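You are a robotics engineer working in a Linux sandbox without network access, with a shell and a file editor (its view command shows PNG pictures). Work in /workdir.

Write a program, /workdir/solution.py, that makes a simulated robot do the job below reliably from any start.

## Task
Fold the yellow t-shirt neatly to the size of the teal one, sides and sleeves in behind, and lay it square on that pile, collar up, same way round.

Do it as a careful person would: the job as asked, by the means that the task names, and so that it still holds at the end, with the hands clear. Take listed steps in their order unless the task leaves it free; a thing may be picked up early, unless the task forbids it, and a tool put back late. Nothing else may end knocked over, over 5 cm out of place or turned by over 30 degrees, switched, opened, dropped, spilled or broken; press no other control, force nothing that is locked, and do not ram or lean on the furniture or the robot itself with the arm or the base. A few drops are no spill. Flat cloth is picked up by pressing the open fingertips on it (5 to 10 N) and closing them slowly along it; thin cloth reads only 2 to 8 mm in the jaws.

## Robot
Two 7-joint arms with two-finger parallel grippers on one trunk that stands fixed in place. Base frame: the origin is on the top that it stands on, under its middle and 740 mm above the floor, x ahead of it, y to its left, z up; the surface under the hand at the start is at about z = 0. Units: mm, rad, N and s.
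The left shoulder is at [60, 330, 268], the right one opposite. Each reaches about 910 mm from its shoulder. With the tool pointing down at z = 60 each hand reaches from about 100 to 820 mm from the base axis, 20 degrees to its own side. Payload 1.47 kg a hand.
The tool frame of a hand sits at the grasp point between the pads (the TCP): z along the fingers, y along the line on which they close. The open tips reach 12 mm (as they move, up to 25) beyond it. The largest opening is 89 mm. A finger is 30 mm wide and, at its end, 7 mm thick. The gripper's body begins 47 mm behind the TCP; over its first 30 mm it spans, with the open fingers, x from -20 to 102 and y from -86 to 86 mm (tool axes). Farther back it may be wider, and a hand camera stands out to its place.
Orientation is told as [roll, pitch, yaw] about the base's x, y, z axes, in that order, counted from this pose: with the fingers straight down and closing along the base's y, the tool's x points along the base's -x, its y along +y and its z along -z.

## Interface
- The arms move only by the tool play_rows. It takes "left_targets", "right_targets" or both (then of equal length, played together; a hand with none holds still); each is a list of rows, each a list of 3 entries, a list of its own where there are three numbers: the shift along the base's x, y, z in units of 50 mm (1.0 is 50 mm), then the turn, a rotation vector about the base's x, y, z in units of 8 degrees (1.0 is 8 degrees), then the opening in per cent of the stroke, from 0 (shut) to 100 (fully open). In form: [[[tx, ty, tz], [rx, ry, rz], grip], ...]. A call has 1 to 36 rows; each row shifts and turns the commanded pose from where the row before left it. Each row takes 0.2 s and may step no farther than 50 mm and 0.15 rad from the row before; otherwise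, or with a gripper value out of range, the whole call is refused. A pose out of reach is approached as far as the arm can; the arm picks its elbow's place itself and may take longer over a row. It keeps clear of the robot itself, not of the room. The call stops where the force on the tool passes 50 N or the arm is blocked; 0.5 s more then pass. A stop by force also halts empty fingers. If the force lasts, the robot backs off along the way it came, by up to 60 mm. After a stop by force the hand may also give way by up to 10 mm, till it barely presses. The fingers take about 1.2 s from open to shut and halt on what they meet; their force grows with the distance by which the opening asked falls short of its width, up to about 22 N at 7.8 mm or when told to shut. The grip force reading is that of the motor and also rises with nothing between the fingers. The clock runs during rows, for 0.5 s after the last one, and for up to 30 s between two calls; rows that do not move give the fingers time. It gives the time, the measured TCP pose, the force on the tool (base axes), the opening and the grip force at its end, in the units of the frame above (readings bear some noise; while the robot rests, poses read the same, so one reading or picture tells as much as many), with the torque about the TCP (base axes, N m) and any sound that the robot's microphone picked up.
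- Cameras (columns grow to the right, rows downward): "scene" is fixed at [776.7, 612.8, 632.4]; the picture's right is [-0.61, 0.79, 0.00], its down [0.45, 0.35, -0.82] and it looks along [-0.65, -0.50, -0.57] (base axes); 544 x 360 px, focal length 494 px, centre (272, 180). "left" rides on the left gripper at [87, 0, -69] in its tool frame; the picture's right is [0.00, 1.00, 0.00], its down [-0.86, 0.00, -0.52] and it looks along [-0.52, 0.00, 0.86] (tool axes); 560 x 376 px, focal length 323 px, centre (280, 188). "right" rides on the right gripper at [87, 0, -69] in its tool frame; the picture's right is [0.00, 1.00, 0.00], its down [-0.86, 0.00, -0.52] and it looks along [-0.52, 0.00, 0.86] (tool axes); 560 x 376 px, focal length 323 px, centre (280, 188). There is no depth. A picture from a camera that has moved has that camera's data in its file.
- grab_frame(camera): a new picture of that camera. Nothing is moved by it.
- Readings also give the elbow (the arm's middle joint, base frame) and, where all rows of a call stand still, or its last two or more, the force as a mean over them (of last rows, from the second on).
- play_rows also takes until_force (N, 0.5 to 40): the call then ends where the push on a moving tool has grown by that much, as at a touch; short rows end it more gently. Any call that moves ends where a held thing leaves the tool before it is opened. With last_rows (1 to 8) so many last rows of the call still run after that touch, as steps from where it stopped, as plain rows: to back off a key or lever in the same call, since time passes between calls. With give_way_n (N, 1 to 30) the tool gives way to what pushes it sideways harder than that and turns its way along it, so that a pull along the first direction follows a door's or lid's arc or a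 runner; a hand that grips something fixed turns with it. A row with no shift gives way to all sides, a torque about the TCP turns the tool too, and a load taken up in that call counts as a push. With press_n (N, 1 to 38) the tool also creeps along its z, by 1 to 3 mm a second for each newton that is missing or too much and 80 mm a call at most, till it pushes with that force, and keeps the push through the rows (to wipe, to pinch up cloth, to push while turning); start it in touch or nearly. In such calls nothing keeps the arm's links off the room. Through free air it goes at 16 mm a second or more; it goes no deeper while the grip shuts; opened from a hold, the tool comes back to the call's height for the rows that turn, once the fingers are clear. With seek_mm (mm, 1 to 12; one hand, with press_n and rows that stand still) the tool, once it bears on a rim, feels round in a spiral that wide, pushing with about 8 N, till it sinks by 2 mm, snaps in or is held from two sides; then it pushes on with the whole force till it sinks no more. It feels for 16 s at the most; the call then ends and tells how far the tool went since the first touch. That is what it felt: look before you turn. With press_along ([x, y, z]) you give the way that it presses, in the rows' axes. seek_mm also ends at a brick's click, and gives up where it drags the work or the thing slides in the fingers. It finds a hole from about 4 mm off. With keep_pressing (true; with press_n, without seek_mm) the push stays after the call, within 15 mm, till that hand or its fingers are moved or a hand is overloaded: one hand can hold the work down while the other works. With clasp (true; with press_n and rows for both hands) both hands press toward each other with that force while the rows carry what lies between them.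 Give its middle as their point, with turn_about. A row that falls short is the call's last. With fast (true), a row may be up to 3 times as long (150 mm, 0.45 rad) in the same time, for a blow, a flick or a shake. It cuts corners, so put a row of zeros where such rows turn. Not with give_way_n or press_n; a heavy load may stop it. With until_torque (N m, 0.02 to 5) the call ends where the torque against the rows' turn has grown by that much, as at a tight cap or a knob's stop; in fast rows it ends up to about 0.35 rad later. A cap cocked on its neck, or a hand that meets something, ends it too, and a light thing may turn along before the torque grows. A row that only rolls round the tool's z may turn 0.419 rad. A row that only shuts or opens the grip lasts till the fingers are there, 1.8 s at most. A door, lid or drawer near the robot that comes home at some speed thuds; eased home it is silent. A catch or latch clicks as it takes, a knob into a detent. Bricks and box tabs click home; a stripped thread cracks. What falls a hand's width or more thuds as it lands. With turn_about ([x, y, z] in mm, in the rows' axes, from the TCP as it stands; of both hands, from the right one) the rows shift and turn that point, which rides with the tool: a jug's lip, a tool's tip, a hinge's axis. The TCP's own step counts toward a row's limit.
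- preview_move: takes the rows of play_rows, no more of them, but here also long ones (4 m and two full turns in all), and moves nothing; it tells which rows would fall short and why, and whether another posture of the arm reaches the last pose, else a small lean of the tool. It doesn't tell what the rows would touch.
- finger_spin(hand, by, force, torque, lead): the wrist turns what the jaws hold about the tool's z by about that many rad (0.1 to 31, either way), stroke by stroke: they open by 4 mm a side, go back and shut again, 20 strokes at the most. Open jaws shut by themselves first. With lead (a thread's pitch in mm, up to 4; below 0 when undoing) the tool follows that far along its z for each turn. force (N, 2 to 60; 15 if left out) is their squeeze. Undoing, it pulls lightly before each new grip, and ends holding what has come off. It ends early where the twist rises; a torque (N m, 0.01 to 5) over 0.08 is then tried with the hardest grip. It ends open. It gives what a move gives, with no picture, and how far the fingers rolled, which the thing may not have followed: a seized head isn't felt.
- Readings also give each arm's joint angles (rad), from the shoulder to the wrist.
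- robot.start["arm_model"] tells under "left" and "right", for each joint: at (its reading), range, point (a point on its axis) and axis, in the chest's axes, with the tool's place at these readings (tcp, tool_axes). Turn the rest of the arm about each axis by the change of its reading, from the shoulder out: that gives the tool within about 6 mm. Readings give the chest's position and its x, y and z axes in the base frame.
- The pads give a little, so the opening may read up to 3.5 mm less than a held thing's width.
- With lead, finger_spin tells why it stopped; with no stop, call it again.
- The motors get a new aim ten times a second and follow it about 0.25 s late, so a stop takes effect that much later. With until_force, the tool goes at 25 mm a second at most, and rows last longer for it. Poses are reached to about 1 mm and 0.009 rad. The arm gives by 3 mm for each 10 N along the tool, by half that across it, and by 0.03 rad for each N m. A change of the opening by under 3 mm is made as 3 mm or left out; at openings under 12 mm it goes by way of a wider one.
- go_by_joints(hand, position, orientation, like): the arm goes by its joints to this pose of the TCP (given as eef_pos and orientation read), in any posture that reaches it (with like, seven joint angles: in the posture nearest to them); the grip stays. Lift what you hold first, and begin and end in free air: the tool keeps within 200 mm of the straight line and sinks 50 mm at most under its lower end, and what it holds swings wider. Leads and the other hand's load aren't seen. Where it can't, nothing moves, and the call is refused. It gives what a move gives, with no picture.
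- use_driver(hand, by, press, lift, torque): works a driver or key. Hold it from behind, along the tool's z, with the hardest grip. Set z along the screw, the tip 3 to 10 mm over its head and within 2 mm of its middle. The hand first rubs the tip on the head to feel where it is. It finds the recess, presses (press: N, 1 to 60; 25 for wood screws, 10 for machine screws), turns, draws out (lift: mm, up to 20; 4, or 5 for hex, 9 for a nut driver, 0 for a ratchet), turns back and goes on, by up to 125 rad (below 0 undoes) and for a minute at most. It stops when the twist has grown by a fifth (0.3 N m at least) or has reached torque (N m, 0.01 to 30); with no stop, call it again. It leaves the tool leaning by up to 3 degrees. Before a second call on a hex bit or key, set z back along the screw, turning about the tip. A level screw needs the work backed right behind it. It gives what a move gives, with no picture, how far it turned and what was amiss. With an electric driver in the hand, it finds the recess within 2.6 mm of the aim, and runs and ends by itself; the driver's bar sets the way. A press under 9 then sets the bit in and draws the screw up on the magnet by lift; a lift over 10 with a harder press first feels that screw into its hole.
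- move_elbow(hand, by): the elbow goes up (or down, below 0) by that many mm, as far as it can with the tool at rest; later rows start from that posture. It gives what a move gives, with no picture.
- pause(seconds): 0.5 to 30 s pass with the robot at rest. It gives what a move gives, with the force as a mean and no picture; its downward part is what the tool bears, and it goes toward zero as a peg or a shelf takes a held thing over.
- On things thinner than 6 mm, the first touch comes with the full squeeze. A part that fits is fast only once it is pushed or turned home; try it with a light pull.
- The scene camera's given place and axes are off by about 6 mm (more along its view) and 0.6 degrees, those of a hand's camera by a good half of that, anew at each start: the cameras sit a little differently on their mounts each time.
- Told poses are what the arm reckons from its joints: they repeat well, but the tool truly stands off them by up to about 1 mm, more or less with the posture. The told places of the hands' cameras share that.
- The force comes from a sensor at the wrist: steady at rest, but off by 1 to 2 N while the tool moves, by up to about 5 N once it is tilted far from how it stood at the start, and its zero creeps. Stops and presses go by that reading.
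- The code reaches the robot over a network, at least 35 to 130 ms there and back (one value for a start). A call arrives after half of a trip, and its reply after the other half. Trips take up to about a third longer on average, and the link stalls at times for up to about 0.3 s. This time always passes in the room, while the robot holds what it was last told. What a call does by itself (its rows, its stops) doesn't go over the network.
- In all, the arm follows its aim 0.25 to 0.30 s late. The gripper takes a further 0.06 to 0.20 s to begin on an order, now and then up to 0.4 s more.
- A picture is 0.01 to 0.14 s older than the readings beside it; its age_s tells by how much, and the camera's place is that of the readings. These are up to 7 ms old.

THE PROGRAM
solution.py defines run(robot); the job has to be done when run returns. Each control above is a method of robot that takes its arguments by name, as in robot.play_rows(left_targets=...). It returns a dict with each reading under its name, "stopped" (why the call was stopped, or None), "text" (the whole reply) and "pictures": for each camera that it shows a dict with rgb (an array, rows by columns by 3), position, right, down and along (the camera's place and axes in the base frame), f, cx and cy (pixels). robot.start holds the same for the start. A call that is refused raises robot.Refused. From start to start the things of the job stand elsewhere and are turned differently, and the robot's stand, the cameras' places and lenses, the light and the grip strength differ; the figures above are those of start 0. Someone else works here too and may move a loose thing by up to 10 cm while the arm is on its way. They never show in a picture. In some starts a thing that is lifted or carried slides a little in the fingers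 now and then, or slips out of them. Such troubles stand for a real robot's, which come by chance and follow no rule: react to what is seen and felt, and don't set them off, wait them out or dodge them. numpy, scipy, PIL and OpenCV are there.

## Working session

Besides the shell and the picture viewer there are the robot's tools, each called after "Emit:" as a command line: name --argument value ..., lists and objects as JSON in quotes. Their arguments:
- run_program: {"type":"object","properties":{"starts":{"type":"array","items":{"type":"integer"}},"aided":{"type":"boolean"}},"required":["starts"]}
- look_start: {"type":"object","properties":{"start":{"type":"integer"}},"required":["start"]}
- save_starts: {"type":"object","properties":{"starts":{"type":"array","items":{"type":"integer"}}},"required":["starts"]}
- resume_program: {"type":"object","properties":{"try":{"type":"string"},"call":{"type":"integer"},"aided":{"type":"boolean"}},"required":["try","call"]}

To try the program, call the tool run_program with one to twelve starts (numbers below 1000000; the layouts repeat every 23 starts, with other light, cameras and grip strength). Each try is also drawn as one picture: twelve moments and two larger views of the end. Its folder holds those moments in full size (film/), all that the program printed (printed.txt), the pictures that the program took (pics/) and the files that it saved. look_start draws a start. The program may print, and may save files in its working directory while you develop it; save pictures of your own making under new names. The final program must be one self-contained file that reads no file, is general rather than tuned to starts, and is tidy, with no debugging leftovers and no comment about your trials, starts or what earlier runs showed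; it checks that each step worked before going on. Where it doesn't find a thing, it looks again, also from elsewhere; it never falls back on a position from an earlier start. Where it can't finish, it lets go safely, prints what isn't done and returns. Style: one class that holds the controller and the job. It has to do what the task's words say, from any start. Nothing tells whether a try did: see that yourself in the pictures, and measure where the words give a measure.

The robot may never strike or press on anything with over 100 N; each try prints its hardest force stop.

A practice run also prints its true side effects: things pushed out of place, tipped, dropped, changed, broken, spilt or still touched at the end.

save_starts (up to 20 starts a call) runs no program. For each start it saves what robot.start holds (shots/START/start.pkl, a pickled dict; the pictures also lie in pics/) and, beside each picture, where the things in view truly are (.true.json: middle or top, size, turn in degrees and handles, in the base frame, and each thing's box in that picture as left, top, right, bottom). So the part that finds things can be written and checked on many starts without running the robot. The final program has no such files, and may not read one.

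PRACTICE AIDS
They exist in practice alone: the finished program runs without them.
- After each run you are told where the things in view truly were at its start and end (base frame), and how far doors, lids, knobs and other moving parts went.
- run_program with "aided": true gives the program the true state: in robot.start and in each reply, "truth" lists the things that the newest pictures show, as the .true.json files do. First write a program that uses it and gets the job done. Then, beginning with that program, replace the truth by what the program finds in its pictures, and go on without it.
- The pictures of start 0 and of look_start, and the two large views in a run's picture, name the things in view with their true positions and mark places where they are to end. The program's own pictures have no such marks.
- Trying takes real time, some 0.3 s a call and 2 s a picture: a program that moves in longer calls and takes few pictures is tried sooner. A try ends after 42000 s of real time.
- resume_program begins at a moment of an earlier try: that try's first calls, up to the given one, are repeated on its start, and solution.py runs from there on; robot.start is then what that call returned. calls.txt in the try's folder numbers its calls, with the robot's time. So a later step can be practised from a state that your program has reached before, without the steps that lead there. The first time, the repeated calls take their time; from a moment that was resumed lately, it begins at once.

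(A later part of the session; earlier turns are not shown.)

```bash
            start = lay.origin - way * run_up
            if min(self.reach(h, start + SIDE[h] * line * span / 2, 800) for h in HANDS) > 0:
                break
        middle, held = (now["left"] + now["right"]) / 2, now["left"] - now["right"]
        lifts, lays = {}, {}
        for hand in HANDS:
            half = SIDE[hand] * line * span / 2
            turn = np.angle(line) - np.angle(held)
            lifts[hand] = [Pose(middle + (start - middle) * share + SIDE[hand] * unit(held) * np.exp(1j * turn * share)
                                * (abs(held) + (span - abs(held)) * share) / 2, (length + 50) * rise)
                           for share, rise in ((0, 0.3), (0.35, 0.75), (0.7, 1), (1, 1))]
            touch = start + half + way * 10
            lays[hand] = [Pose(touch, length - 20), Pose(touch + way * (length - 90), 70.0),
                          Pose(lay.origin + half - way * 25, 22.0), Pose(lay.origin + half, 7.0)]
        return lifts, lays, way

    def lay_out(self, plan, span, length, grasps=None, taut=False):
        """Lift the shirt by two places, which are pinched first if given, and lay it down; gives those places."""
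        now = {h: self.jaw(grasps[h]) if grasps else self.pose(h).at for h in HANDS}
        lifts, lays, way = self.lay_paths(plan, span - 50 * taut, length, now)
        paths = {h: lifts[h] + lays[h] for h in HANDS}
        closings = {h: [1j * (a.at - b.at) for a, b in zip(*paths.values())] for h in HANDS}
        if grasps:
            taken = self.take(grasps, paths, closings)
            if not taken:
                return None
            paths = taken[0]
        else:
            for hand in HANDS:
                twist = self.pose(hand).yaw
                yaws = min(self.yaws(hand, paths[hand], closings[hand]), key=lambda y: abs(y[0] - twist))
                paths[hand] = [p._replace(yaw=y) for p, y in zip(paths[hand], yaws)]
                paths[hand][0] = paths[hand][0]._replace(yaw=twist, height=max(self.pose(hand).height, 150))
        self.move({h: path[:4] for h, path in paths.items()})
        if taut:
            line = unit(paths["left"][3].at - paths["right"][3].at)
            self.move({h: [Pose(path[3].at + SIDE[h] * line * 50)] for h, path in paths.items()}, until_force=2.5)
            gain = (abs(self.pose("left").at - self.pose("right").at) - (span - 50) - 8) / 2
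            paths = {h: [p._replace(at=p.at + SIDE[h] * line * gain) for p in path] for h, path in paths.items()}
        self.move({h: path[4:] for h, path in paths.items()}, step=40.0)
        ends = [self.pose(h).at for h in HANDS]
        self.release({h: way * 30 for h in HANDS})
        return ends

    def landmark(self, view, frame, corner, ends):
        """A grasp at a corner of the pattern, if that corner shows or was let go last."""
        expected = frame.world(corner)
        for end in ends or []:
            if abs(end - expected) < 95:
                out = unit(2 * end - sum(ends) + 0.6 * abs(ends[0] - ends[1]) * unit(expected - frame.world(230j)))
                near = view.rim[np.abs(view.rim - end) < 75]
                if len(near):
                    tip = near[np.argmax(along(near, out))]
                    return Grasp(tip, unit(tip - GRID[view.cloth & (np.abs(GRID - tip) < 45)].mean()), *self.CORNER_GRASP)
        for place, out, bend in sorted(corners(view.rim), key=lambda c: abs(c[0] - expected)):
            if abs(place - expected) < 32 and self.on_table(place) > 8:
                return Grasp(place, out, *self.CORNER_GRASP)
        return None

    def front_shows(self, view, frame):
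        w = frame.local(GRID[view.ink])
        return ((np.abs(w.real) < 90) & (np.abs(w.imag - 170) < 75)).sum() * CELL ** 2 > 250

    def lay_by_hem(self, hems, frame, front_up):
        """Lay the shirt out by its hem corners: face down for folding, or so that the hands can swap corners."""
        span = 2 * (HEM.real - 0.7 * (self.CORNER_GRASP[0] - FINGER)) + 4
        length = HEM.imag - 15
        plans = []
        for order in (1, -1):
            grasps = dict(zip(HANDS, hems[::order]))
            trouble = 3 * short(self.by_both(*(g.edge for g in grasps.values())), 5)
            down = int(-np.sign(along(grasps["left"].edge - grasps["right"].edge, frame.turn)) * (1 if front_up else -1))
            flat = self.plan_lay(span, length, lambda f: self.folding_cost(Frame(f.world(-1j * length), f.turn)), down)
            plans.append((flat[0] + trouble, flat, grasps))
            if flat[0] > 60:
                for side in (1, -1):
                    swap = self.plan_lay(span, length, lambda f: self.swap_cost(f, side), side)
                    plans.append((swap[0] + trouble + 100 + self.plan_best_fold(span, length), swap, grasps))
        for _, plan, grasps in sorted(plans, key=lambda p: p[0]):
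            ends = plan[1] and self.lay_out(plan, span, length, grasps)
            if ends:
                return ends
        raise Hitch("the hem cannot be taken")

    def plan_best_fold(self, span, length):
        return self.plan_lay(span, length, lambda f: self.folding_cost(Frame(f.world(-1j * length), f.turn)), 1, -1)[0]

    def swap_cost(self, lay, side):
        body = [lay.world(u - 1j * v) for u in (-150, 0, 150) for v in (100, 250)]
        return 3 * short(self.by_both(lay.world(-side * 160), lay.world(side * 160)), 25) + \
            sum(0.2 * short(self.clear(z), 10) + 0.1 * short(self.on_table(z), 10) for z in body)

    def spread(self, at):
        """Work the shirt, a step at a time, until it lies flat and face down; gives its frame."""
        ends = None
        for _ in range(12):
            view = self.look(at)
            if view.rim is None:
                raise Hitch("the shirt is not where it was")
            score, frame, agree = self.recognise(view, ends)
            hems, sleeves = ([self.landmark(view, frame, flank(w, s), ends) if score > 380 else None for s in (1, -1)]
                             for w in (HEM, SLEEVE))
            front_up = score > 380 and self.front_shows(view, frame)
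            flat = score > 380 and agree.mean() > 0.55 and abs(view.cloth.sum() / paint(frame.world(PATTERN)).sum() - 1) < 0.12
            self.note("spread", score=score, hems=[bool(g) for g in hems], sleeves=[bool(g) for g in sleeves], front=front_up, flat=flat, frame=frame, ends=ends)
            if flat and not front_up and all(sleeves):
                return register(view.rim, PATTERN, frame)[0]
            if all(hems):
                ends = self.lay_by_hem(hems, frame, front_up)
            elif all(sleeves):
                grasps = max((dict(zip(HANDS, sleeves[::k])) for k in (1, -1)), key=lambda g: self.by_both(g["left"].edge, g["right"].edge))
                ends = self.lay_out(self.plan_lay(450.0, 330.0, self.hem_cost, 1, -1), 450.0, 330.0, grasps, taut=True)
                if not ends:
                    ends = self.open_out(view, sleeves[0])
            else:
                ends = self.open_out(view, next((g for g in hems + sleeves if g), None))
            at = (sum(ends) / 2 + self.behind) if False else sum(ends) / 2 - 170 * self.way
        raise Hitch("the shirt does not come to lie flat")

    # ------------------------------------------------------------------ folding

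    def flip(self, moves, height, level, thickness):
        """Carry each grasp over in an arc so that its edge lands on a goal; False if the arms cannot."""
        for hands in sorted(itertools.permutations(HANDS, len(moves)),
                            key=lambda hs: -min(self.pinchable(h, z) for h, (g, goal) in zip(hs, moves) for z in (g.edge, goal))):
            grasps, paths, tabs = {}, {}, {}
            for hand, (grasp, goal) in zip(hands, moves):
                start = self.jaw(grasp)
                way = unit(goal - start)
                end = goal - way * (grasp.depth - FINGER)
                roll = -way * self.ROLL
                paths[hand] = [Pose(start + (end - start) * share, level + height * abs(end - start) * rise, lean=roll * share if self.ROLL else None)
                               for share, rise in ((0.04, 0.3), (0.22, 0.8), (0.5, 1), (0.78, 0.75), (0.96, 0.25), (1, 0))]
                grasps[hand], tabs[hand] = grasp, way * (grasp.depth + 12)
            if len(moves) == 2 and min(self.apart(a.at, b.at) for a, b in zip(paths["left"], paths["right"])) < -25:
                continue
            taken = self.take(grasps, paths, {h: [grasps[h].out] * 6 for h in hands}, thickness=thickness)
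            if taken:
                self.move({h: [p._replace(at=p.at + taken[1][h]) for p in path] for h, path in taken[0].items()}, step=30.0)
                self.release(tabs)
                return True
        return False

    def outermost(self, frame, side, low, high):
        """The point of the rim furthest out to one side between two levels of the shirt."""
        w = frame.local(self.view.rim)
        w = w[(w.imag > low) & (w.imag < high)]
        return w[np.argmax(side * w.real)]

    def fold_side(self, frame, side):
        line = self.size.real / 2 + 3
        moves = []
        for low, high, crease in ((40, 200, line), (HEM.imag - 34, HEM.imag - 26, line - 5)):
            w = self.outermost(frame, side, low, high)
            moves.append((Grasp(frame.world(w), side * frame.turn, self.SIDE_GRASP[0] + 8 * (low < 99), self.SIDE_GRASP[1] + 8 * (low < 99)),
                          frame.world(2 * side * crease - w.conjugate())))
        if self.TOGETHER and self.flip(moves, 0.33, 13.0, 6.0):
            return
        if not self.flip(moves[:1], 0.33, 13.0, 6.0):
            raise Hitch("the sleeve cannot be reached")
        self.look(frame.world(220j))
        w = self.outermost(frame, side, HEM.imag - 40, HEM.imag - 30)
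        if not self.flip([(moves[1][0]._replace(edge=frame.world(w)), moves[1][1])], 0.33, 11.0, 6.0):
            raise Hitch("the side cannot be reached")

    def shape(self, sides, length=HEM.imag):
        """Outline of the shirt with the given sides folded in and the given length left."""
        edge = self.size.real / 2
        folded = np.r_[HALF[:3], edge + 27j, edge + 1j * length]
        right, left = (folded if side in sides else HALF for side in (1, -1))
        return np.r_[right, -left[:0:-1].conj()]

    def check(self, frame, shape, what):
        """Look at the shirt and make sure that it has the outline it should have by now; gives its frame."""
        view = self.look(frame.world(shape.mean()), 6.0)
        if view.rim is None:
            raise Hitch("the shirt is not where it was")
        frame, agree = register(view.rim, shape, frame, (40, 30, 20, 16, 12, 12))
        self.note(what, agree=agree.mean(), frame=frame, box=np.ptp(xy(frame.local(view.rim)), axis=0))
        return frame

    def fold_half(self, frame):
        w = frame.local(self.view.rim)
        moves = []
        for side in (1, -1):
            u = self.outermost(frame, side, HEM.imag - 45, HEM.imag - 25).real - 18 * side
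            v = w[(np.abs(w.real - u) < 12)].imag.max()
            moves.append((Grasp(frame.world(u + 1j * v), 1j * frame.turn, *self.HEM_GRASP), frame.world(u + 1j * (2 * self.size.imag + 14 - v))))
        if not self.flip(moves, 0.33, 20.0, 10.0):
            raise Hitch("the hem cannot be reached")

    def stack(self, frame):
        """Take the folded shirt by the middle of its fold and lay it, turned over, on the pile."""
        view = self.view
        self.find_pile(self.pile.origin)
        self.view = view
        w = frame.local(view.rim)
        middle = np.mean([self.outermost(frame, side, 120, 200).real for side in (1, -1)])
        length = w[np.abs(w.real - middle) < 20].imag.max()
        grasp = Grasp(frame.world(middle + 1j * length), 1j * frame.turn, *self.PACKET_GRASP)
        way = 1j * self.pile.turn
        end = self.pile.origin + way * (length / 2 - grasp.depth + FINGER + 4)
        start, top = end - way * (length + 5), length + 30 + PILE_TOP
        for hand in sorted(HANDS, key=lambda h: -min(self.reach(h, z, 850) for z in (grasp.edge, start, end))):
            jaw = self.jaw(grasp)
            turn = np.angle(-way / grasp.out)
            for swing in (turn, turn - np.sign(turn) * 2 * np.pi):
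                base = self.base[hand]
                arc = [base + np.interp(s, (0, 1), np.abs([jaw - base, start - base])) * np.exp(1j * np.interp(s, (0, 1), [self.bearing(hand, jaw), self.bearing(hand, start)])) for s in (0.25, 0.5, 0.75, 1)]
                path = [Pose(jaw - grasp.out * 15, 60.0), Pose(jaw - grasp.out * 110, top - 60)] + [Pose(z, top) for z in arc]
                path += [Pose(start + way * 10, top - 55), Pose(end - way * 45, PILE_TOP + 55), Pose(end - way * 12, PILE_TOP + 24), Pose(end, PILE_TOP + 12)]
                closings = [grasp.out * np.exp(1j * swing * s) for s in (0, 0, 0.25, 0.5, 0.75, 1, 1, 1, 1, 1)]
                taken = self.take({hand: grasp}, {hand: path}, {hand: closings}, thickness=22)
                if taken:
                    self.move({hand: taken[0][hand][:6]}, dwell=3)
                    self.move({hand: taken[0][hand][6:]}, step=30.0)
                    self.release({hand: way * 25})
                    return
        raise Hitch("the pile cannot be reached")

    def note(self, what, **facts):
        pass

    def run(self):
        at = self.survey()
        frame = self.spread(at)
        done = []
        for side in (1, -1):
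            self.fold_side(frame, side)
            done.append(side)
            frame = self.check(frame, self.shape(done), "side")
        self.fold_half(frame)
        frame = self.check(frame, self.shape(done, self.size.imag), "half")
        self.stack(frame)
        view = self.look(self.pile.origin, PILE_TOP + 10, 380.0)
        w = self.pile.local(view.rim)
        self.note("pile", low=xy(w).min(0) + xy(self.size) / 2, high=xy(w).max(0) - xy(self.size) / 2, frame=self.pile)
        self.park()


def run(robot):
    ShirtFolder(robot).run()
E
python3 - <<'E'
s=open('/workdir/main.py').read()
s=s.replace("            at = (sum(ends) / 2 + self.behind) if False else sum(ends) / 2 - 170 * self.way\n","            at = sum(ends) / 2 - 170 * self.way\n")
s=s.replace("        ends = [self.pose(h).at for h in HANDS]\n","        ends, self.way = [self.pose(h).at for h in HANDS], way\n")
open('/workdir/main.py','w').write(s)
E
cat > devtail.py <<'E'


# ---------------------------------------------------------------- development only
import os, sys, time, traceback
VARIANT = {}


class Spy:
    def __init__(self, robot, log):
        self.robot, self.log, self.start, self.Refused, self.t0, self.truth, self.n = robot, log, robot.start, robot.Refused, time.time(), None, 0

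    def __getattr__(self, name):
        def call(**kw):
            self.n += 1
            who = "/".join(f.name for f in traceback.extract_stack()[-7:-1] if f.name not in ("run", "play", "move", "<module>", "_one", "<dictcomp>", "<listcomp>"))[-50:]
            try:
                r = getattr(self.robot, name)(**kw)
            except self.Refused as e:
                self.log(f"  #{self.n} {name} {who} REFUSED {e}")
                raise
            for t in r.get("truth") or []:
                if "yellow" in t["name"]:
                    self.truth = {k: v for k, v in t.items() if k not in ("box", "name")}
            if name == "preview_move":
                if "fall short" in r["text"]:
                    self.log(f"  #{self.n} preview {who}: {r['text'][:200]}")
            elif name != "grab_frame":
                rows = len(kw.get("left_targets") or kw.get("right_targets") or [])
                hands = [h for h in HANDS if h + "_targets" in kw]
                self.log(f"  #{self.n} [{time.time() - self.t0:.0f}|{r['time']:.1f}] {who} n={rows} " + " ".join(
                    f"{h[0].upper()}{np.round(r[h + '_eef_pos']).astype(int).tolist()} F{np.round(r[h + '_contact_force']).astype(int).tolist()} w{r[h + '_gripper_width']}/{r[h + '_grasp_force']:.0f}" for h in hands)
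                    + (" STOP " + r["stopped"][:110] if r["stopped"] else ""))
            return r
        return call


class Dev(ShirtFolder):
    count = 0

    def picture(self, hand, level=0.0):
        self.last = super().picture(hand, level)
        return self.last

    def interpret(self, pictures):
        self.pictures = pictures
        return super().interpret(pictures)

    def sight(self, hand, spot, level):
        e = super().sight(hand, spot, level)
        self.log(f"  sight {hand} {np.round(spot)} {e}")
        return e

    def find_pile(self, at):
        super().find_pile(at)
        self.log(f"  pile {np.round(self.pile.origin)} yaw {np.degrees(np.angle(-self.pile.turn)):.0f} size {np.round(self.size)} edges {[(round(np.degrees(np.angle(n))), d) for n, d in self.edges]}")

    def plan_lay(self, span, length, *a):
        p = super().plan_lay(span, length, *a)
        if p[1]:
            self.log(f"  plan span {span:.0f} {a[1:]} cost {p[0]:.0f} at {p[1].origin} way {np.degrees(np.angle(1j * p[1].turn)):.0f} side {p[2]}")
        return p

    def note(self, what, **facts):
        self.count += 1
        frame = facts.pop("frame", None)
        self.log(f"NOTE {self.count} {what} " + " ".join(f"{k}={np.round(v, 2).tolist() if v is not None and not isinstance(v, str) else v}" for k, v in facts.items())
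                 + (f" at {np.round(frame.origin)} {np.degrees(np.angle(1j * frame.turn)):.0f}" if frame else "") + (f"\n  truth {self.robot.truth}" if self.robot.truth else ""))
        view = self.view
        if view is None or view.rim is None:
            return
        im = (sum(p[0] * p[1][..., None] for p in self.pictures) / np.maximum(sum(1 * p[1] for p in self.pictures), 1)[..., None]).clip(0, 255).astype(np.uint8)
        np.savez_compressed(f"view{self.count:02d}.npz", rgb=im * morph(view.cloth, cv2.MORPH_DILATE, 80)[..., None], seen=view.seen, cloth=view.cloth, ink=view.ink, rim=view.rim, ends=np.array(facts.get("ends") or []),
                            edges=np.array(self.edges), pile=np.array([*self.pile, self.size]))
        r, c = cells(view.rim.mean())
        im = cv2.resize(im, None, fx=2, fy=2, interpolation=cv2.INTER_CUBIC)
        def dots(z, colour, size=0):
            for i, j in zip(*cells(z)):
                cv2.circle(im, (2 * int(j), 2 * int(i)), size, colour, -1)
        dots(view.rim, (255, 255, 255))
        if frame and what != "pile":
            dots(frame.world(trace(PATTERN, 8.0)), (0, 0, 255), 1)
        if facts.get("ends"):
            dots(np.array(facts["ends"]), (255, 0, 255), 4)
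        im = np.pad(im, ((320, 320), (320, 320), (0, 0)))[2 * r:2 * r + 640, 2 * c:2 * c + 640].copy()
        cv2.putText(im, f"{self.count} {what} {facts.get('score', 0):.0f}", (5, 25), 0, 0.9, (255, 0, 0), 2)
        cv2.imwrite(f"note{self.count:02d}.png", im[..., ::-1])


def run(robot):
    file = open("log.txt", "w")
    log = lambda *a: print(*a, file=file, flush=True)
    job = Dev(Spy(robot, log))
    job.log = log
    start = int(os.getcwd().split("start")[-1].split("_")[0])
    for k, v in VARIANT.get(start, VARIANT.get("all", {})).items():
        setattr(job, k, v)
        log("variant", k, v)
    try:
        job.run()
    except Exception as e:
        log(traceback.format_exc())
        print("EXC", repr(e)[:100])
E
sed -i "s#src='/workdir/solution.py'#src='/workdir/dev.py'#; s/rm -f \*.png \*.txt/rm -f *.png *.txt *.npz/; s/s.rng.normal(0, .0035, 3)), s.rng.normal(0, 2, 3)/s.rng.normal(0, .005, 3)), s.rng.normal(0, 2.5, 3)/; s/(25, 0, 75, 45)\] + \[(10 - .1 \* (z - 100), 0, z, 28)/(20, 0, 75, 36)] + [(0 - .12 * (z - 100), 0, z, 22)/" sim/mock.py
sed -i 's#^cd /workdir/sim#cat /workdir/main.py /workdir/devtail.py > /workdir/dev.py; cd /workdir/sim#' m.sh
./m.sh "[20,18]"; cut -c1-230 /tmp/mock/start20/log.txt | tail -40
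```

```text
20 L20 FAIL t=1 act=0 prev=6 wall=1 {'edges': [-319.0, -250.0, 209.0, 192.0], 'neck': [-360, 296], 'top': 44, 'red': 0, 'fill': np.float64(0.04)} | EXC Hitch('no clear way for the arms') | []
18 L18 FAIL t=1 act=0 prev=6 wall=5 {'edges': [-266.0, -261.0, -114.0, -47.0], 'neck': [-227, 60], 'top': 42, 'red': 0, 'fill': np.float64(0.02)} | EXC Hitch('no clear way for the arms') | []
  #1 preview survey/fly/approach/feasible: would fall short: row 4 (right: stretched or joint at its end [2.52, -1.55, -0.48, 2.05, -1.16, 2.4, -3.05] short by 0 mm)
  #2 preview survey/fly/park/feasible: would fall short: row 3 (right: stretched or joint at its end [2.5, -1.9, 0.01, 1.9, -0.92, 3.11, -3.05] short by 12 mm)
  #3 preview survey/fly/park/feasible: would fall short: row 4 (left: stretched or joint at its end [2.45, -1.86, -0.0, 1.86, -0.6, 3.11, -3.05] short by 8 mm)
  #4 preview survey/fly/park/feasible: would fall short: row 3 (right: stretched or joint at its end [2.23, -1.86, -0.36, 2.03, -1.17, 2.76, -3.05] short by 0 mm)
  #5 preview survey/fly/park/feasible: would fall short: row 4 (left: stretched or joint at its end [2.45, -1.86, -0.0, 1.86, -0.6, 3.11, -3.05] short by 8 mm)
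  #6 preview survey/fly/approach/feasible: would fall short: row 4 (right: stretched or joint at its end [2.52, -1.55, -0.48, 2.05, -1.16, 2.4, -3.05] short by 0 mm)
Traceback (most recent call last):
  File "/workdir/dev.py", line 1032, in run
    job.run()
    ~~~~~~~^^
  File "/workdir/dev.py", line 916, in run
    at = self.survey()
  File "/workdir/dev.py", line 368, in survey
    self.fly({h: Pose(at, 480.0, self.bearing(h, at), np.radians(lean) * unit(at - self.base[h]), STROKE)
    ~~~~~~~~^^^^^^^^^^^^^^^^^^^^^^^^^^^^^^^^^^^^^^^^^^^^^^^^^^^^^^^^^^^^^^^^^^^^^^^^^^^^^^^^^^^^^^^^^^^^^
  File "/workdir/dev.py", line 287, in fly
    raise Hitch("no clear way for the arms")
solution.Hitch: no clear way for the arms
```

```bash
cd /workdir && cat main.py | sed -n 1,480p
```

```text
"""Spread the yellow t-shirt, fold it to the size of the teal one and lay it on that pile.

Places and directions on the table are complex numbers, x + iy in mm.  Places on the shirt are
u + iv: u across from its middle, v down from its collar.  A Frame maps the one to the other.
"""
import itertools
from collections import namedtuple

import cv2
import numpy as np
from scipy.spatial import cKDTree
from scipy.spatial.transform import Rotation

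HANDS = ("left", "right")
OTHER = {"left": "right", "right": "left"}
SIDE = {"left": 1, "right": -1}
DOWN = np.diag([-1.0, 1.0, -1.0])
STROKE = 89.0
TIP = 24.0
FINGER = 7.0
HOVER = 75.0
PILE_TOP = 42.0

CELL = 2.0
CORNER = -200 - 900j
GRID = CORNER + CELL * (np.arange(640)[:, None] + 1j * np.arange(1000))

COLLAR, SHOULDER, SLEEVE, CUFF, ARMPIT, HEM = 49 + 0j, 140 + 44j, 248 + 112j, 204 + 196j, 160 + 186j, 158 + 437j
HALF = np.array([10j, COLLAR, 55 + 12j, SHOULDER, SLEEVE, CUFF, ARMPIT, HEM])
PATTERN = np.r_[HALF, -HALF[:0:-1].conj()]

Pose = namedtuple("Pose", "at height yaw lean gap", defaults=(None, None, None, None, None))
Grasp = namedtuple("Grasp", "edge out depth gap")
View = namedtuple("View", "seen cloth ink teal rim")


class Hitch(Exception):
    """A step did not work out."""


class Frame(namedtuple("Frame", "origin turn")):
    def world(self, w):
        return self.origin + self.turn * w

    def local(self, z):
        return (z - self.origin) / self.turn


def unit(z):
    return z / np.maximum(np.abs(z), 1e-9)


def along(z, direction):
    return (z * np.conj(direction)).real


def across(z, direction):
    return (z * np.conj(direction)).imag


def flank(w, side):
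    return side * np.real(w) + 1j * np.imag(w)


def xy(z):
    return np.stack([np.real(z), np.imag(z)], -1)


def nearest(angle, to, period=2 * np.pi):
    return to + (angle - to + period / 2) % period - period / 2


def short(margin, wanted=0.0):
    return np.maximum(wanted - margin, 0.0)


def off_segment(z, a, b):
    return np.abs(a + (b - a) * np.clip(((z - a) / (b - a + 1e-9)).real, 0, 1) - z)


def trace(polygon, step):
    """Evenly spaced points round a closed polygon."""
    loop = np.r_[polygon, polygon[:1]]
    length = np.r_[0, np.cumsum(np.abs(np.diff(loop)))]
    return np.interp(np.arange(0, length[-1] - step / 2, step), length, loop)


def cells(z):
    k = (np.asarray(z) - CORNER) / CELL
    return (np.rint(k.real).astype(int).clip(0, GRID.shape[0] - 1),
            np.rint(k.imag).astype(int).clip(0, GRID.shape[1] - 1))


def paint(polygon):
    rows, columns = cells(polygon)
    return cv2.fillPoly(np.zeros(GRID.shape, np.uint8), [np.c_[columns, rows].astype(np.int32)], 1) > 0


def morph(mask, operation, size):
    disc = cv2.getStructuringElement(cv2.MORPH_ELLIPSE, (int(size / CELL) | 1,) * 2)
    return cv2.morphologyEx(mask.astype(np.uint8), operation, disc) > 0


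def outline(mask):
    """The anticlockwise rim of the largest patch in a map, or None."""
    contours = cv2.findContours(mask.astype(np.uint8), cv2.RETR_EXTERNAL, cv2.CHAIN_APPROX_NONE)[0]
    contour = max(contours, key=cv2.contourArea, default=None)
    if contour is None or cv2.contourArea(contour) * CELL ** 2 < 900:
        return None
    rim = GRID[contour[:, 0, 1], contour[:, 0, 0]]
    rim = (np.roll(rim, 1) + rim + np.roll(rim, -1)) / 3
    return trace(rim if across(np.roll(rim, -1), rim).sum() > 0 else rim[::-1], 4.0)


def corners(rim, reach=7, least=0.6):
    """Place, outward direction and sharpness of the convex corners of a rim."""
    ahead, behind = unit(np.roll(rim, -reach) - rim), unit(rim - np.roll(rim, reach))
    bend = np.angle(ahead * behind.conj())
    peak = np.max([np.roll(bend, k) for k in range(-reach, reach + 1)], axis=0)
    return [(rim[k], unit(behind[k] - ahead[k]), bend[k]) for k in np.nonzero((bend == peak) & (bend > least))[0]]


def register(rim, shape, frame, limits=(30, 20, 14, 10, 8, 8)):
    """Move a frame so that the polygon lies on the rim; gives the frame and the rim points that agree."""
    points = trace(shape, 4.0)
    tangents, tree = unit(np.roll(points, -1) - np.roll(points, 1)), cKDTree(xy(points))
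    heading = unit(np.roll(rim, -3) - np.roll(rim, 3))
    for limit in limits:
        w = frame.local(rim)
        distance, k = tree.query(xy(w))
        agree = (distance < limit) & (along(heading / frame.turn, tangents[k]) > 0.9)
        if agree.sum() < 10:
            break
        w, k = w[agree], k[agree]
        middle, normal = w.mean(), 1j * tangents[k]
        system = np.c_[normal.real, normal.imag, along(1j * (w - middle), normal) / 100]
        step = np.linalg.solve(system.T @ system + np.eye(3), system.T @ along(w - points[k], normal))
        twist = np.exp(1j * step[2] / 100)
        frame = Frame(frame.world(middle * (1 - twist) + step[0] + 1j * step[1]), frame.turn * twist)
    return frame, agree


class ShirtFolder:
    PRESS = 7.0
    SIDE_GRASP = (20.0, 34.0)
    HEM_GRASP = (24.0, 40.0)
    PACKET_GRASP = (28.0, 48.0)
    CORNER_GRASP = (34.0, 50.0)
    TOGETHER = True
    WIPE = 1.0
    ROLL = 0.0

    def __init__(self, robot):
        self.robot = robot
        self.state = robot.start
        self.base = {h: complex(*robot.start["arm_model"][h]["point"][0][:2]) for h in HANDS}
        self.gap = {h: STROKE for h in HANDS}
        self.holding = set()
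        self.edges = []
        self.pile = None
        self.size = None
        self.view = None

    # ------------------------------------------------------------------ moving

    def bearing(self, hand, at):
        return np.angle(at - self.base[hand])

    def tool(self, hand):
        """Measured place and rotation of the tool frame."""
        turn = Rotation.from_euler("xyz", self.state[hand + "_orientation"]).as_matrix() @ DOWN
        return np.array(self.state[hand + "_eef_pos"], float), turn

    def pose(self, hand):
        """Measured pose: the fingertips' place, the side the camera is on and the way the fingers lean."""
        place, turn = self.tool(hand)
        tip = place + TIP * turn[:, 2]
        at = complex(*tip[:2])
        lean = unit(complex(*turn[:2, 2])) * np.arccos(np.clip(-turn[2, 2], -1, 1))
        upright = Rotation.from_rotvec([-lean.imag, lean.real, 0]).apply(turn[:, 0])
        wound = self.bearing(hand, at) - SIDE[hand] * self.state[hand + "_joint angles"][6]
        return Pose(at, tip[2], nearest(np.arctan2(upright[1], upright[0]), wound), lean, self.gap[hand])

    @staticmethod
    def tool_at(pose):
        turn = Rotation.from_rotvec([pose.lean.imag, -pose.lean.real, 0]) * Rotation.from_euler("z", pose.yaw + np.pi)
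        turn = turn.as_matrix() @ DOWN
        return np.r_[xy(pose.at), pose.height] - TIP * turn[:, 2], turn

    def stretch_lean(self, hand, at, height):
        """The least outward lean of the fingers with which the arm reaches a place."""
        lean = np.radians(np.arange(0, 71))
        out = abs(at - self.base[hand]) - 271 * np.sin(lean) - 76 * np.cos(lean)
        up = height - 268 + 271 * np.cos(lean) - 76 * np.sin(lean)
        return lean[np.argmin(np.maximum(np.hypot(out, up), 615))] * unit(at - self.base[hand])

    def complete(self, hand, path):
        """Fill what the poses of a path leave open from the pose before; the lean comes from the reach."""
        poses = [self.pose(hand)]
        for pose in path:
            lean = pose.lean
            pose = Pose(*(old if new is None else new for new, old in zip(pose, poses[-1])))
            if lean is None:
                pose = pose._replace(lean=self.stretch_lean(hand, pose.at, pose.height))
            poses.append(pose)
        return poses

    def rows(self, paths, step, turn, dwell=0):
        """Rows for play_rows that take the hands along paths of equally many poses."""
        poses = {h: self.complete(h, path) for h, path in paths.items()}
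        rows = {h: [] for h in paths}
        last = {h: self.tool(h) for h in paths}
        for k in range(len(next(iter(paths.values())))):
            legs = {h: (poses[h][k], poses[h][k + 1]) for h in paths}
            count = int(max(max(np.hypot(abs(b.at - a.at), b.height - a.height) / step,
                                (abs(b.yaw - a.yaw) + abs(b.lean - a.lean)) / turn) for a, b in legs.values())) + 1
            for (h, (a, b)), share in itertools.product(legs.items(), np.arange(1, count + 1) / count):
                place, rotation = self.tool_at(Pose(*(p + (q - p) * share for p, q in zip(a, b))))
                spin = Rotation.from_matrix(rotation @ last[h][1].T).as_rotvec(degrees=True)
                rows[h].append([((place - last[h][0]) / 50).tolist(), (spin / 8).tolist(), float(b.gap / STROKE * 100)])
                last[h] = place, rotation
        return {h: r + [[[0, 0, 0], [0, 0, 0], r[-1][2]]] * dwell for h, r in rows.items()}

    def play(self, rows, **options):
        for k in range(0, len(next(iter(rows.values()))), 36):
            part = {h: r[k:k + 36] for h, r in rows.items()}
            self.state = self.robot.play_rows(**{h + "_targets": r for h, r in part.items()}, **options)
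            self.gap.update({h: r[-1][2] * STROKE / 100 for h, r in part.items()})
            if self.state["stopped"]:
                if "until_force" in options:
                    return
                raise Hitch(self.state["stopped"])

    def move(self, paths, step=45.0, dwell=0, **options):
        """Follow the paths; checks that the hands arrived and still hold what they held."""
        goals = {h: self.complete(h, path)[-1] for h, path in paths.items()}
        self.play(self.rows(paths, step, 0.135, dwell), **options)
        for hand in self.holding:
            if self.gap[hand] == 0 and self.state[hand + "_gripper_width"] < 0.7:
                raise Hitch(f"the cloth slipped from the {hand} hand")
        for hand, goal in goals.items():
            if not options and abs(self.pose(hand).at - goal.at) > 30:
                raise Hitch(f"the {hand} hand fell short")

    def feasible(self, paths):
        rows = self.rows(paths, 400.0, 1.0)
        try:
            reply = self.robot.preview_move(**{h + "_targets": r[:36] for h, r in rows.items()})
        except self.robot.Refused:
            return True
        return "fall short" not in reply["text"]

    def flight(self, hand, goal):
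        """Poses that swing a hand round its own base, well above the table, to a goal."""
        now, base = self.pose(hand), self.base[hand]
        goal = self.complete(hand, [goal])[-1]
        path = [Pose(height=max(now.height, HOVER + 25), lean=now.lean)]
        for share in (1 / 3, 2 / 3):
            radius = np.interp(share, (0, 1), (abs(now.at - base), abs(goal.at - base)))
            angle = np.interp(share, (0, 1), (self.bearing(hand, now.at), self.bearing(hand, goal.at)))
            at = base + max(radius, 250) * np.exp(1j * angle)
            at = max(at.real, min(170, 340 - 1.2 * abs(at.imag))) + 1j * at.imag
            height = max(np.interp(share, (0, 1), (now.height, goal.height)), HOVER + 45)
            lean = now.lean + (goal.lean - now.lean) * share
            lean = max(lean, self.stretch_lean(hand, at, height), key=abs)
            path.append(Pose(at, height, now.yaw + (goal.yaw - now.yaw) * share, lean, goal.gap))
        return path + [goal]

    def rest(self, hand):
        angle = SIDE[hand] * np.radians(50)
        return Pose(self.base[hand] + 310 * np.exp(1j * angle), 300.0, angle, 0j, STROKE)

    def approach(self, goals, then=None):
        """Flight paths to the goals if they, and the paths to follow, can be run; an idle hand makes way."""
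        paths = {h: self.flight(h, goal) + (then[h] if then else []) for h, goal in goals.items()}
        idle = [h for h in HANDS if h not in goals and h not in self.holding]
        for hand in idle:
            paths[hand] = self.flight(hand, self.rest(hand)) + [Pose()] * (len(paths[OTHER[hand]]) - 4)
        return {h: path[:4] for h, path in paths.items()} if self.feasible(paths) else None

    def fly(self, goals):
        paths = self.approach(goals)
        if paths is None and not self.holding:
            self.park()
            paths = self.approach(goals)
        if paths is None:
            raise Hitch("no clear way for the arms")
        self.move(paths)

    def park(self):
        for hands in (HANDS, HANDS[:1], HANDS[1:], HANDS[:1]):
            paths = {h: self.flight(h, self.rest(h)) for h in hands}
            if self.feasible(paths):
                self.move(paths)
                if hands == HANDS:
                    return

    # ------------------------------------------------------------------ seeing

    def picture(self, hand, level=0.0):
        """Maps of one camera's colours on the plane at a height, and of where they are valid."""
        shot = self.robot.grab_frame(camera=hand)["pictures"][hand]
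        rgb = np.asarray(shot["rgb"], np.float32)
        rays = np.dstack([GRID.real, GRID.imag, np.full(GRID.shape, level)]) - shot["position"]
        depth = np.maximum(rays @ shot["along"], 1.0)
        columns = (shot["cx"] - 0.5 + shot["f"] * (rays @ shot["right"]) / depth).astype(np.float32)
        rows = (shot["cy"] - 0.5 + shot["f"] * (rays @ shot["down"]) / depth).astype(np.float32)
        free = np.ones(rgb.shape[:2], np.float32)
        if self.gap[hand] < STROKE - 5:
            free[212:] = 0
        finger = np.array([[0, 376], [30, 340], [100, 232], [160, 232], [182, 310], [155, 376]])
        cv2.fillPoly(free, [finger, finger * [-1, 1] + [rgb.shape[1], 0]], 0)
        return cv2.remap(rgb, columns, rows, cv2.INTER_LINEAR) + 4, cv2.remap(free, columns, rows, cv2.INTER_LINEAR) > 0.99

    def interpret(self, pictures):
        """Sort the colours of pictures into yellow cloth, its print and the teal shirt."""
        votes, count = np.zeros((3,) + GRID.shape), 0
        for rgb, valid in pictures:
            red, green, blue = np.log(cv2.GaussianBlur(rgb, (0, 0), 0.7)).transpose(2, 0, 1)
            warmth, yellowness = red - green, green - blue - 0.7 * (red - green)
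            wood = valid & (warmth > 0.05) & (yellowness < 0.55)
            level = np.clip(np.median(yellowness[wood]), 0.15, 0.4) if wood.any() else 0.28
            lit = np.maximum(red, green) > np.log(45)
            yellow = (yellowness > level + 0.33) & (warmth > 0.03) & (red > np.log(28))
            ink = lit & (((warmth > 0.62) & (yellowness < 0.3)) | (green - blue < 0.24))
            votes += np.stack([yellow, ink, (warmth < -0.3) & (green > np.log(30))]) * valid
            count = count + valid
        yellow, ink, teal = votes > 0.49 * np.maximum(count, 1)
        yellow = morph(yellow & (self.on_table(GRID) > -12), cv2.MORPH_OPEN, 6)
        ink &= morph(yellow, cv2.MORPH_CLOSE, 64)
        rim = outline(morph(yellow | ink, cv2.MORPH_CLOSE, 10))
        cloth = np.zeros(GRID.shape, bool) if rim is None else paint(rim)
        return View(count > 0, cloth, ink & cloth, teal & ~cloth, rim)

    def lookout(self, hand, at, height=480.0, back=150.0):
        """A pose whose camera looks down on a place from a little nearer the robot."""
        base, out = self.base[hand], unit(at - self.base[hand])
        radius = np.clip(abs(at - base) - back, 260, 640)
        lean = np.radians(25) + np.arctan2(abs(at - base) - back - radius, height + 120)
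        spot = base + radius * out
        spot = max(spot.real, min(200, 400 - 1.2 * abs(spot.imag))) + 1j * spot.imag
        lean = max(lean, abs(self.stretch_lean(hand, spot, height)))
        return Pose(spot, height, self.bearing(hand, at), lean * unit(at - spot if abs(at - spot) > 99 else out), STROKE)

    def nearer_hand(self, at):
        return min(HANDS, key=lambda h: abs(abs(at - self.base[h]) - 400))

    def look(self, at, level=3.0, height=500.0):
        """Map the shirt round a place, from further poses for as long as part of it is out of sight."""
        hand, pictures = self.nearer_hand(at), []
        for attempt in range(4):
            self.fly({hand: self.lookout(hand, at, height, 110 - 150 * (attempt > 0))})
            pictures.append(self.picture(hand, level))
            view = self.view = self.interpret(pictures)
            if view.rim is None:
                break
            hidden = morph(view.cloth, cv2.MORPH_DILATE, 16) & ~view.seen
            if not hidden.any():
                break
            at = GRID[hidden].mean() + 70j * unit(at - self.base[hand]) * (attempt - 1) * (attempt > 0)
        return view

    def survey(self):
        """Look over the whole table for its edges, the pile and the shirt."""
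        pictures, views = [], []
        for spot, lean in ((340 + 200j, 31), (310 + 560j, 35), (570 + 200j, 40)):
            spots = {"left": spot, "right": spot.conjugate()}
            self.fly({h: Pose(at, 480.0, self.bearing(h, at), np.radians(lean) * unit(at - self.base[h]), STROKE)
                      for h, at in spots.items()})
            pictures += [self.picture(h) for h in HANDS]
        self.edges = []
        self.find_edges(pictures, [self.interpret([p]) for p in pictures])
        view = self.interpret(pictures)
        teal = outline(view.teal & (self.on_table(GRID) > 0))
        if teal is None or view.rim is None:
            raise Hitch("the shirt or the pile is not to be seen")
        self.find_pile(teal.mean())
        return view.rim.mean()

    def find_edges(self, pictures, views):
        """The table's edges are the long straight lines where the brightness falls away from the robot."""
        places, falls = [], []
        for (rgb, valid), view in zip(pictures, views):
            light = cv2.GaussianBlur(cv2.medianBlur(np.log(rgb[::2, ::2, 0]), 5), (0, 0), 1)
            fall = -(np.gradient(light, axis=0) + 1j * np.gradient(light, axis=1))
            bare = morph(valid, cv2.MORPH_ERODE, 36) & ~morph(view.cloth | view.teal, cv2.MORPH_DILATE, 70)
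            keep = bare[::2, ::2] & (np.abs(fall) > 0.02)
            places.append(GRID[::2, ::2][keep])
            falls.append(unit(fall[keep]) * np.minimum(np.abs(fall[keep]) / 0.05, 1))
        places, falls = np.concatenate(places), np.concatenate(falls)

        def strongest(normal):
            distance, vote = along(places, normal), along(falls, normal)
            keep = (np.abs(vote) > 0.96 * np.abs(falls)) & (distance > 250) & (self.on_table(places) > -20)
            votes = np.convolve(np.bincount((distance[keep] / 4).astype(int), vote[keep], 400), np.ones(3), "same")
            return votes.max(), normal, 4.0 * votes.argmax() + 2

        _, normal, distance = max((strongest(np.exp(1j * a)) for a in np.radians(np.arange(-120, 121))), key=lambda e: e[0])
        self.edges.append((normal, distance))
        for side in (1j, -1j, -1):
            votes, side_normal, side_distance = strongest(normal * side)
            if votes > 150:
                self.edges.append((side_normal, side_distance))

    def find_pile(self, at):
        """Measure the top shirt of the pile; its frame has its middle at 0 and its collar towards -v."""
        hand = self.nearer_hand(at)
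        for back in (90, 160, 20):
            self.fly({hand: self.lookout(hand, at, 330.0, back)})
            rgb, valid = self.picture(hand, PILE_TOP - 4)
            view = self.interpret([(rgb, valid)])
            rim = outline(morph(view.teal & (self.on_table(GRID) > -20), cv2.MORPH_CLOSE, 12))
            if rim is None:
                continue
            hull = cv2.convexHull(xy(rim).astype(np.float32))
            top, at = paint(hull[:, 0] @ [1, 1j]), rim.mean()
            if (morph(top, cv2.MORPH_DILATE, 12) & ~valid).any():
                continue
            middle, size, angle = cv2.minAreaRect(hull)
            middle, turn = complex(*middle), np.exp(1j * np.radians(angle))
            printed = GRID[morph(top, cv2.MORPH_ERODE, 24) & ~view.teal & ~view.cloth]
            if min(size) < 150 or not len(printed):
                continue
            quarter = max(range(4), key=lambda k: ((printed.mean() - middle) / (turn * 1j ** k)).imag)
            self.pile = Frame(middle, turn * 1j ** quarter)
            self.size = complex(*(size[::-1] if quarter % 2 else size))
            return
        raise Hitch("the pile is not where it was")

    def recognise(self, view, ends):
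        """Fit the shirt's pattern to the part of it that was laid down behind the ends let go last."""
        if ends:
            line = unit(ends[1] - ends[0])
            line *= np.sign(across(GRID[view.cloth].mean() - ends[0], line))
        inner = GRID[paint(500 + PATTERN)][::37] - 500
        rim = view.rim[self.on_table(view.rim) > 6]
        best = (-np.inf, None, None)
        for (place, out, _), (corner, bisector, _) in itertools.product(corners(view.rim), corners(trace(PATTERN, 4.0), least=1.1)):
            frame, agree = register(rim, PATTERN, Frame(place - out / bisector * corner, out / bisector))
            spots = frame.world(inner)
            due = self.on_table(spots) > 6
            if ends:
                due &= across(spots - ends[0], line) > 50
                agree = agree & (across(rim - ends[0], line) > 25)
            score = 4.0 * agree.sum() - 4.0 * (due & ~view.cloth[cells(spots)]).sum()
            if score > best[0]:
                best = (score, frame, agree)
        return best

    # ------------------------------------------------------------------ room and reach

    def on_table(self, z):
        return np.min([distance - along(z, normal) for normal, distance in self.edges] or [np.abs(z) * 0 + 999], axis=0)

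    def clear(self, z):
        """Distance from the robot's own feet and from the pile."""
        w = self.pile.local(z)
        pile = np.maximum(np.abs(w.real) - self.size.real / 2, np.abs(w.imag) - self.size.imag / 2) - 8
        return np.min([pile, np.abs(z - 10) - 55] + [np.abs(z - base) - 65 for base in self.base.values()], axis=0)

    def reach(self, hand, z, far=740.0):
        radius = np.abs(z - self.base[hand])
        return np.min([radius - 205, far - radius, np.abs(z) - 130, np.abs(z - self.base[OTHER[hand]]) - 230,
                       np.real(z) - np.minimum(110, 180 - 1.2 * SIDE[hand] * np.imag(z))], axis=0)

    def pinchable(self, hand, z):
        return np.min([self.reach(hand, z), self.on_table(z) - 22, self.clear(z) - 18], axis=0)

    def apart(self, left, right):
        """By how much the arms clear each other with their hands at these places."""
        a, b = self.base["left"], self.base["right"]
        gap = np.minimum(off_segment(left, b, right), off_segment(right, a, left))
        crossed = (across(b - a, left - a) * across(right - a, left - a) < 0) & \
                  (across(a - b, right - b) * across(left - b, right - b) < 0)
        return np.where(crossed, -gap, gap) - 125

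    def by_both(self, left, right):
        return np.min([self.pinchable("left", left), self.pinchable("right", right), self.apart(left, right)], axis=0)

    def by_either(self, *places):
```

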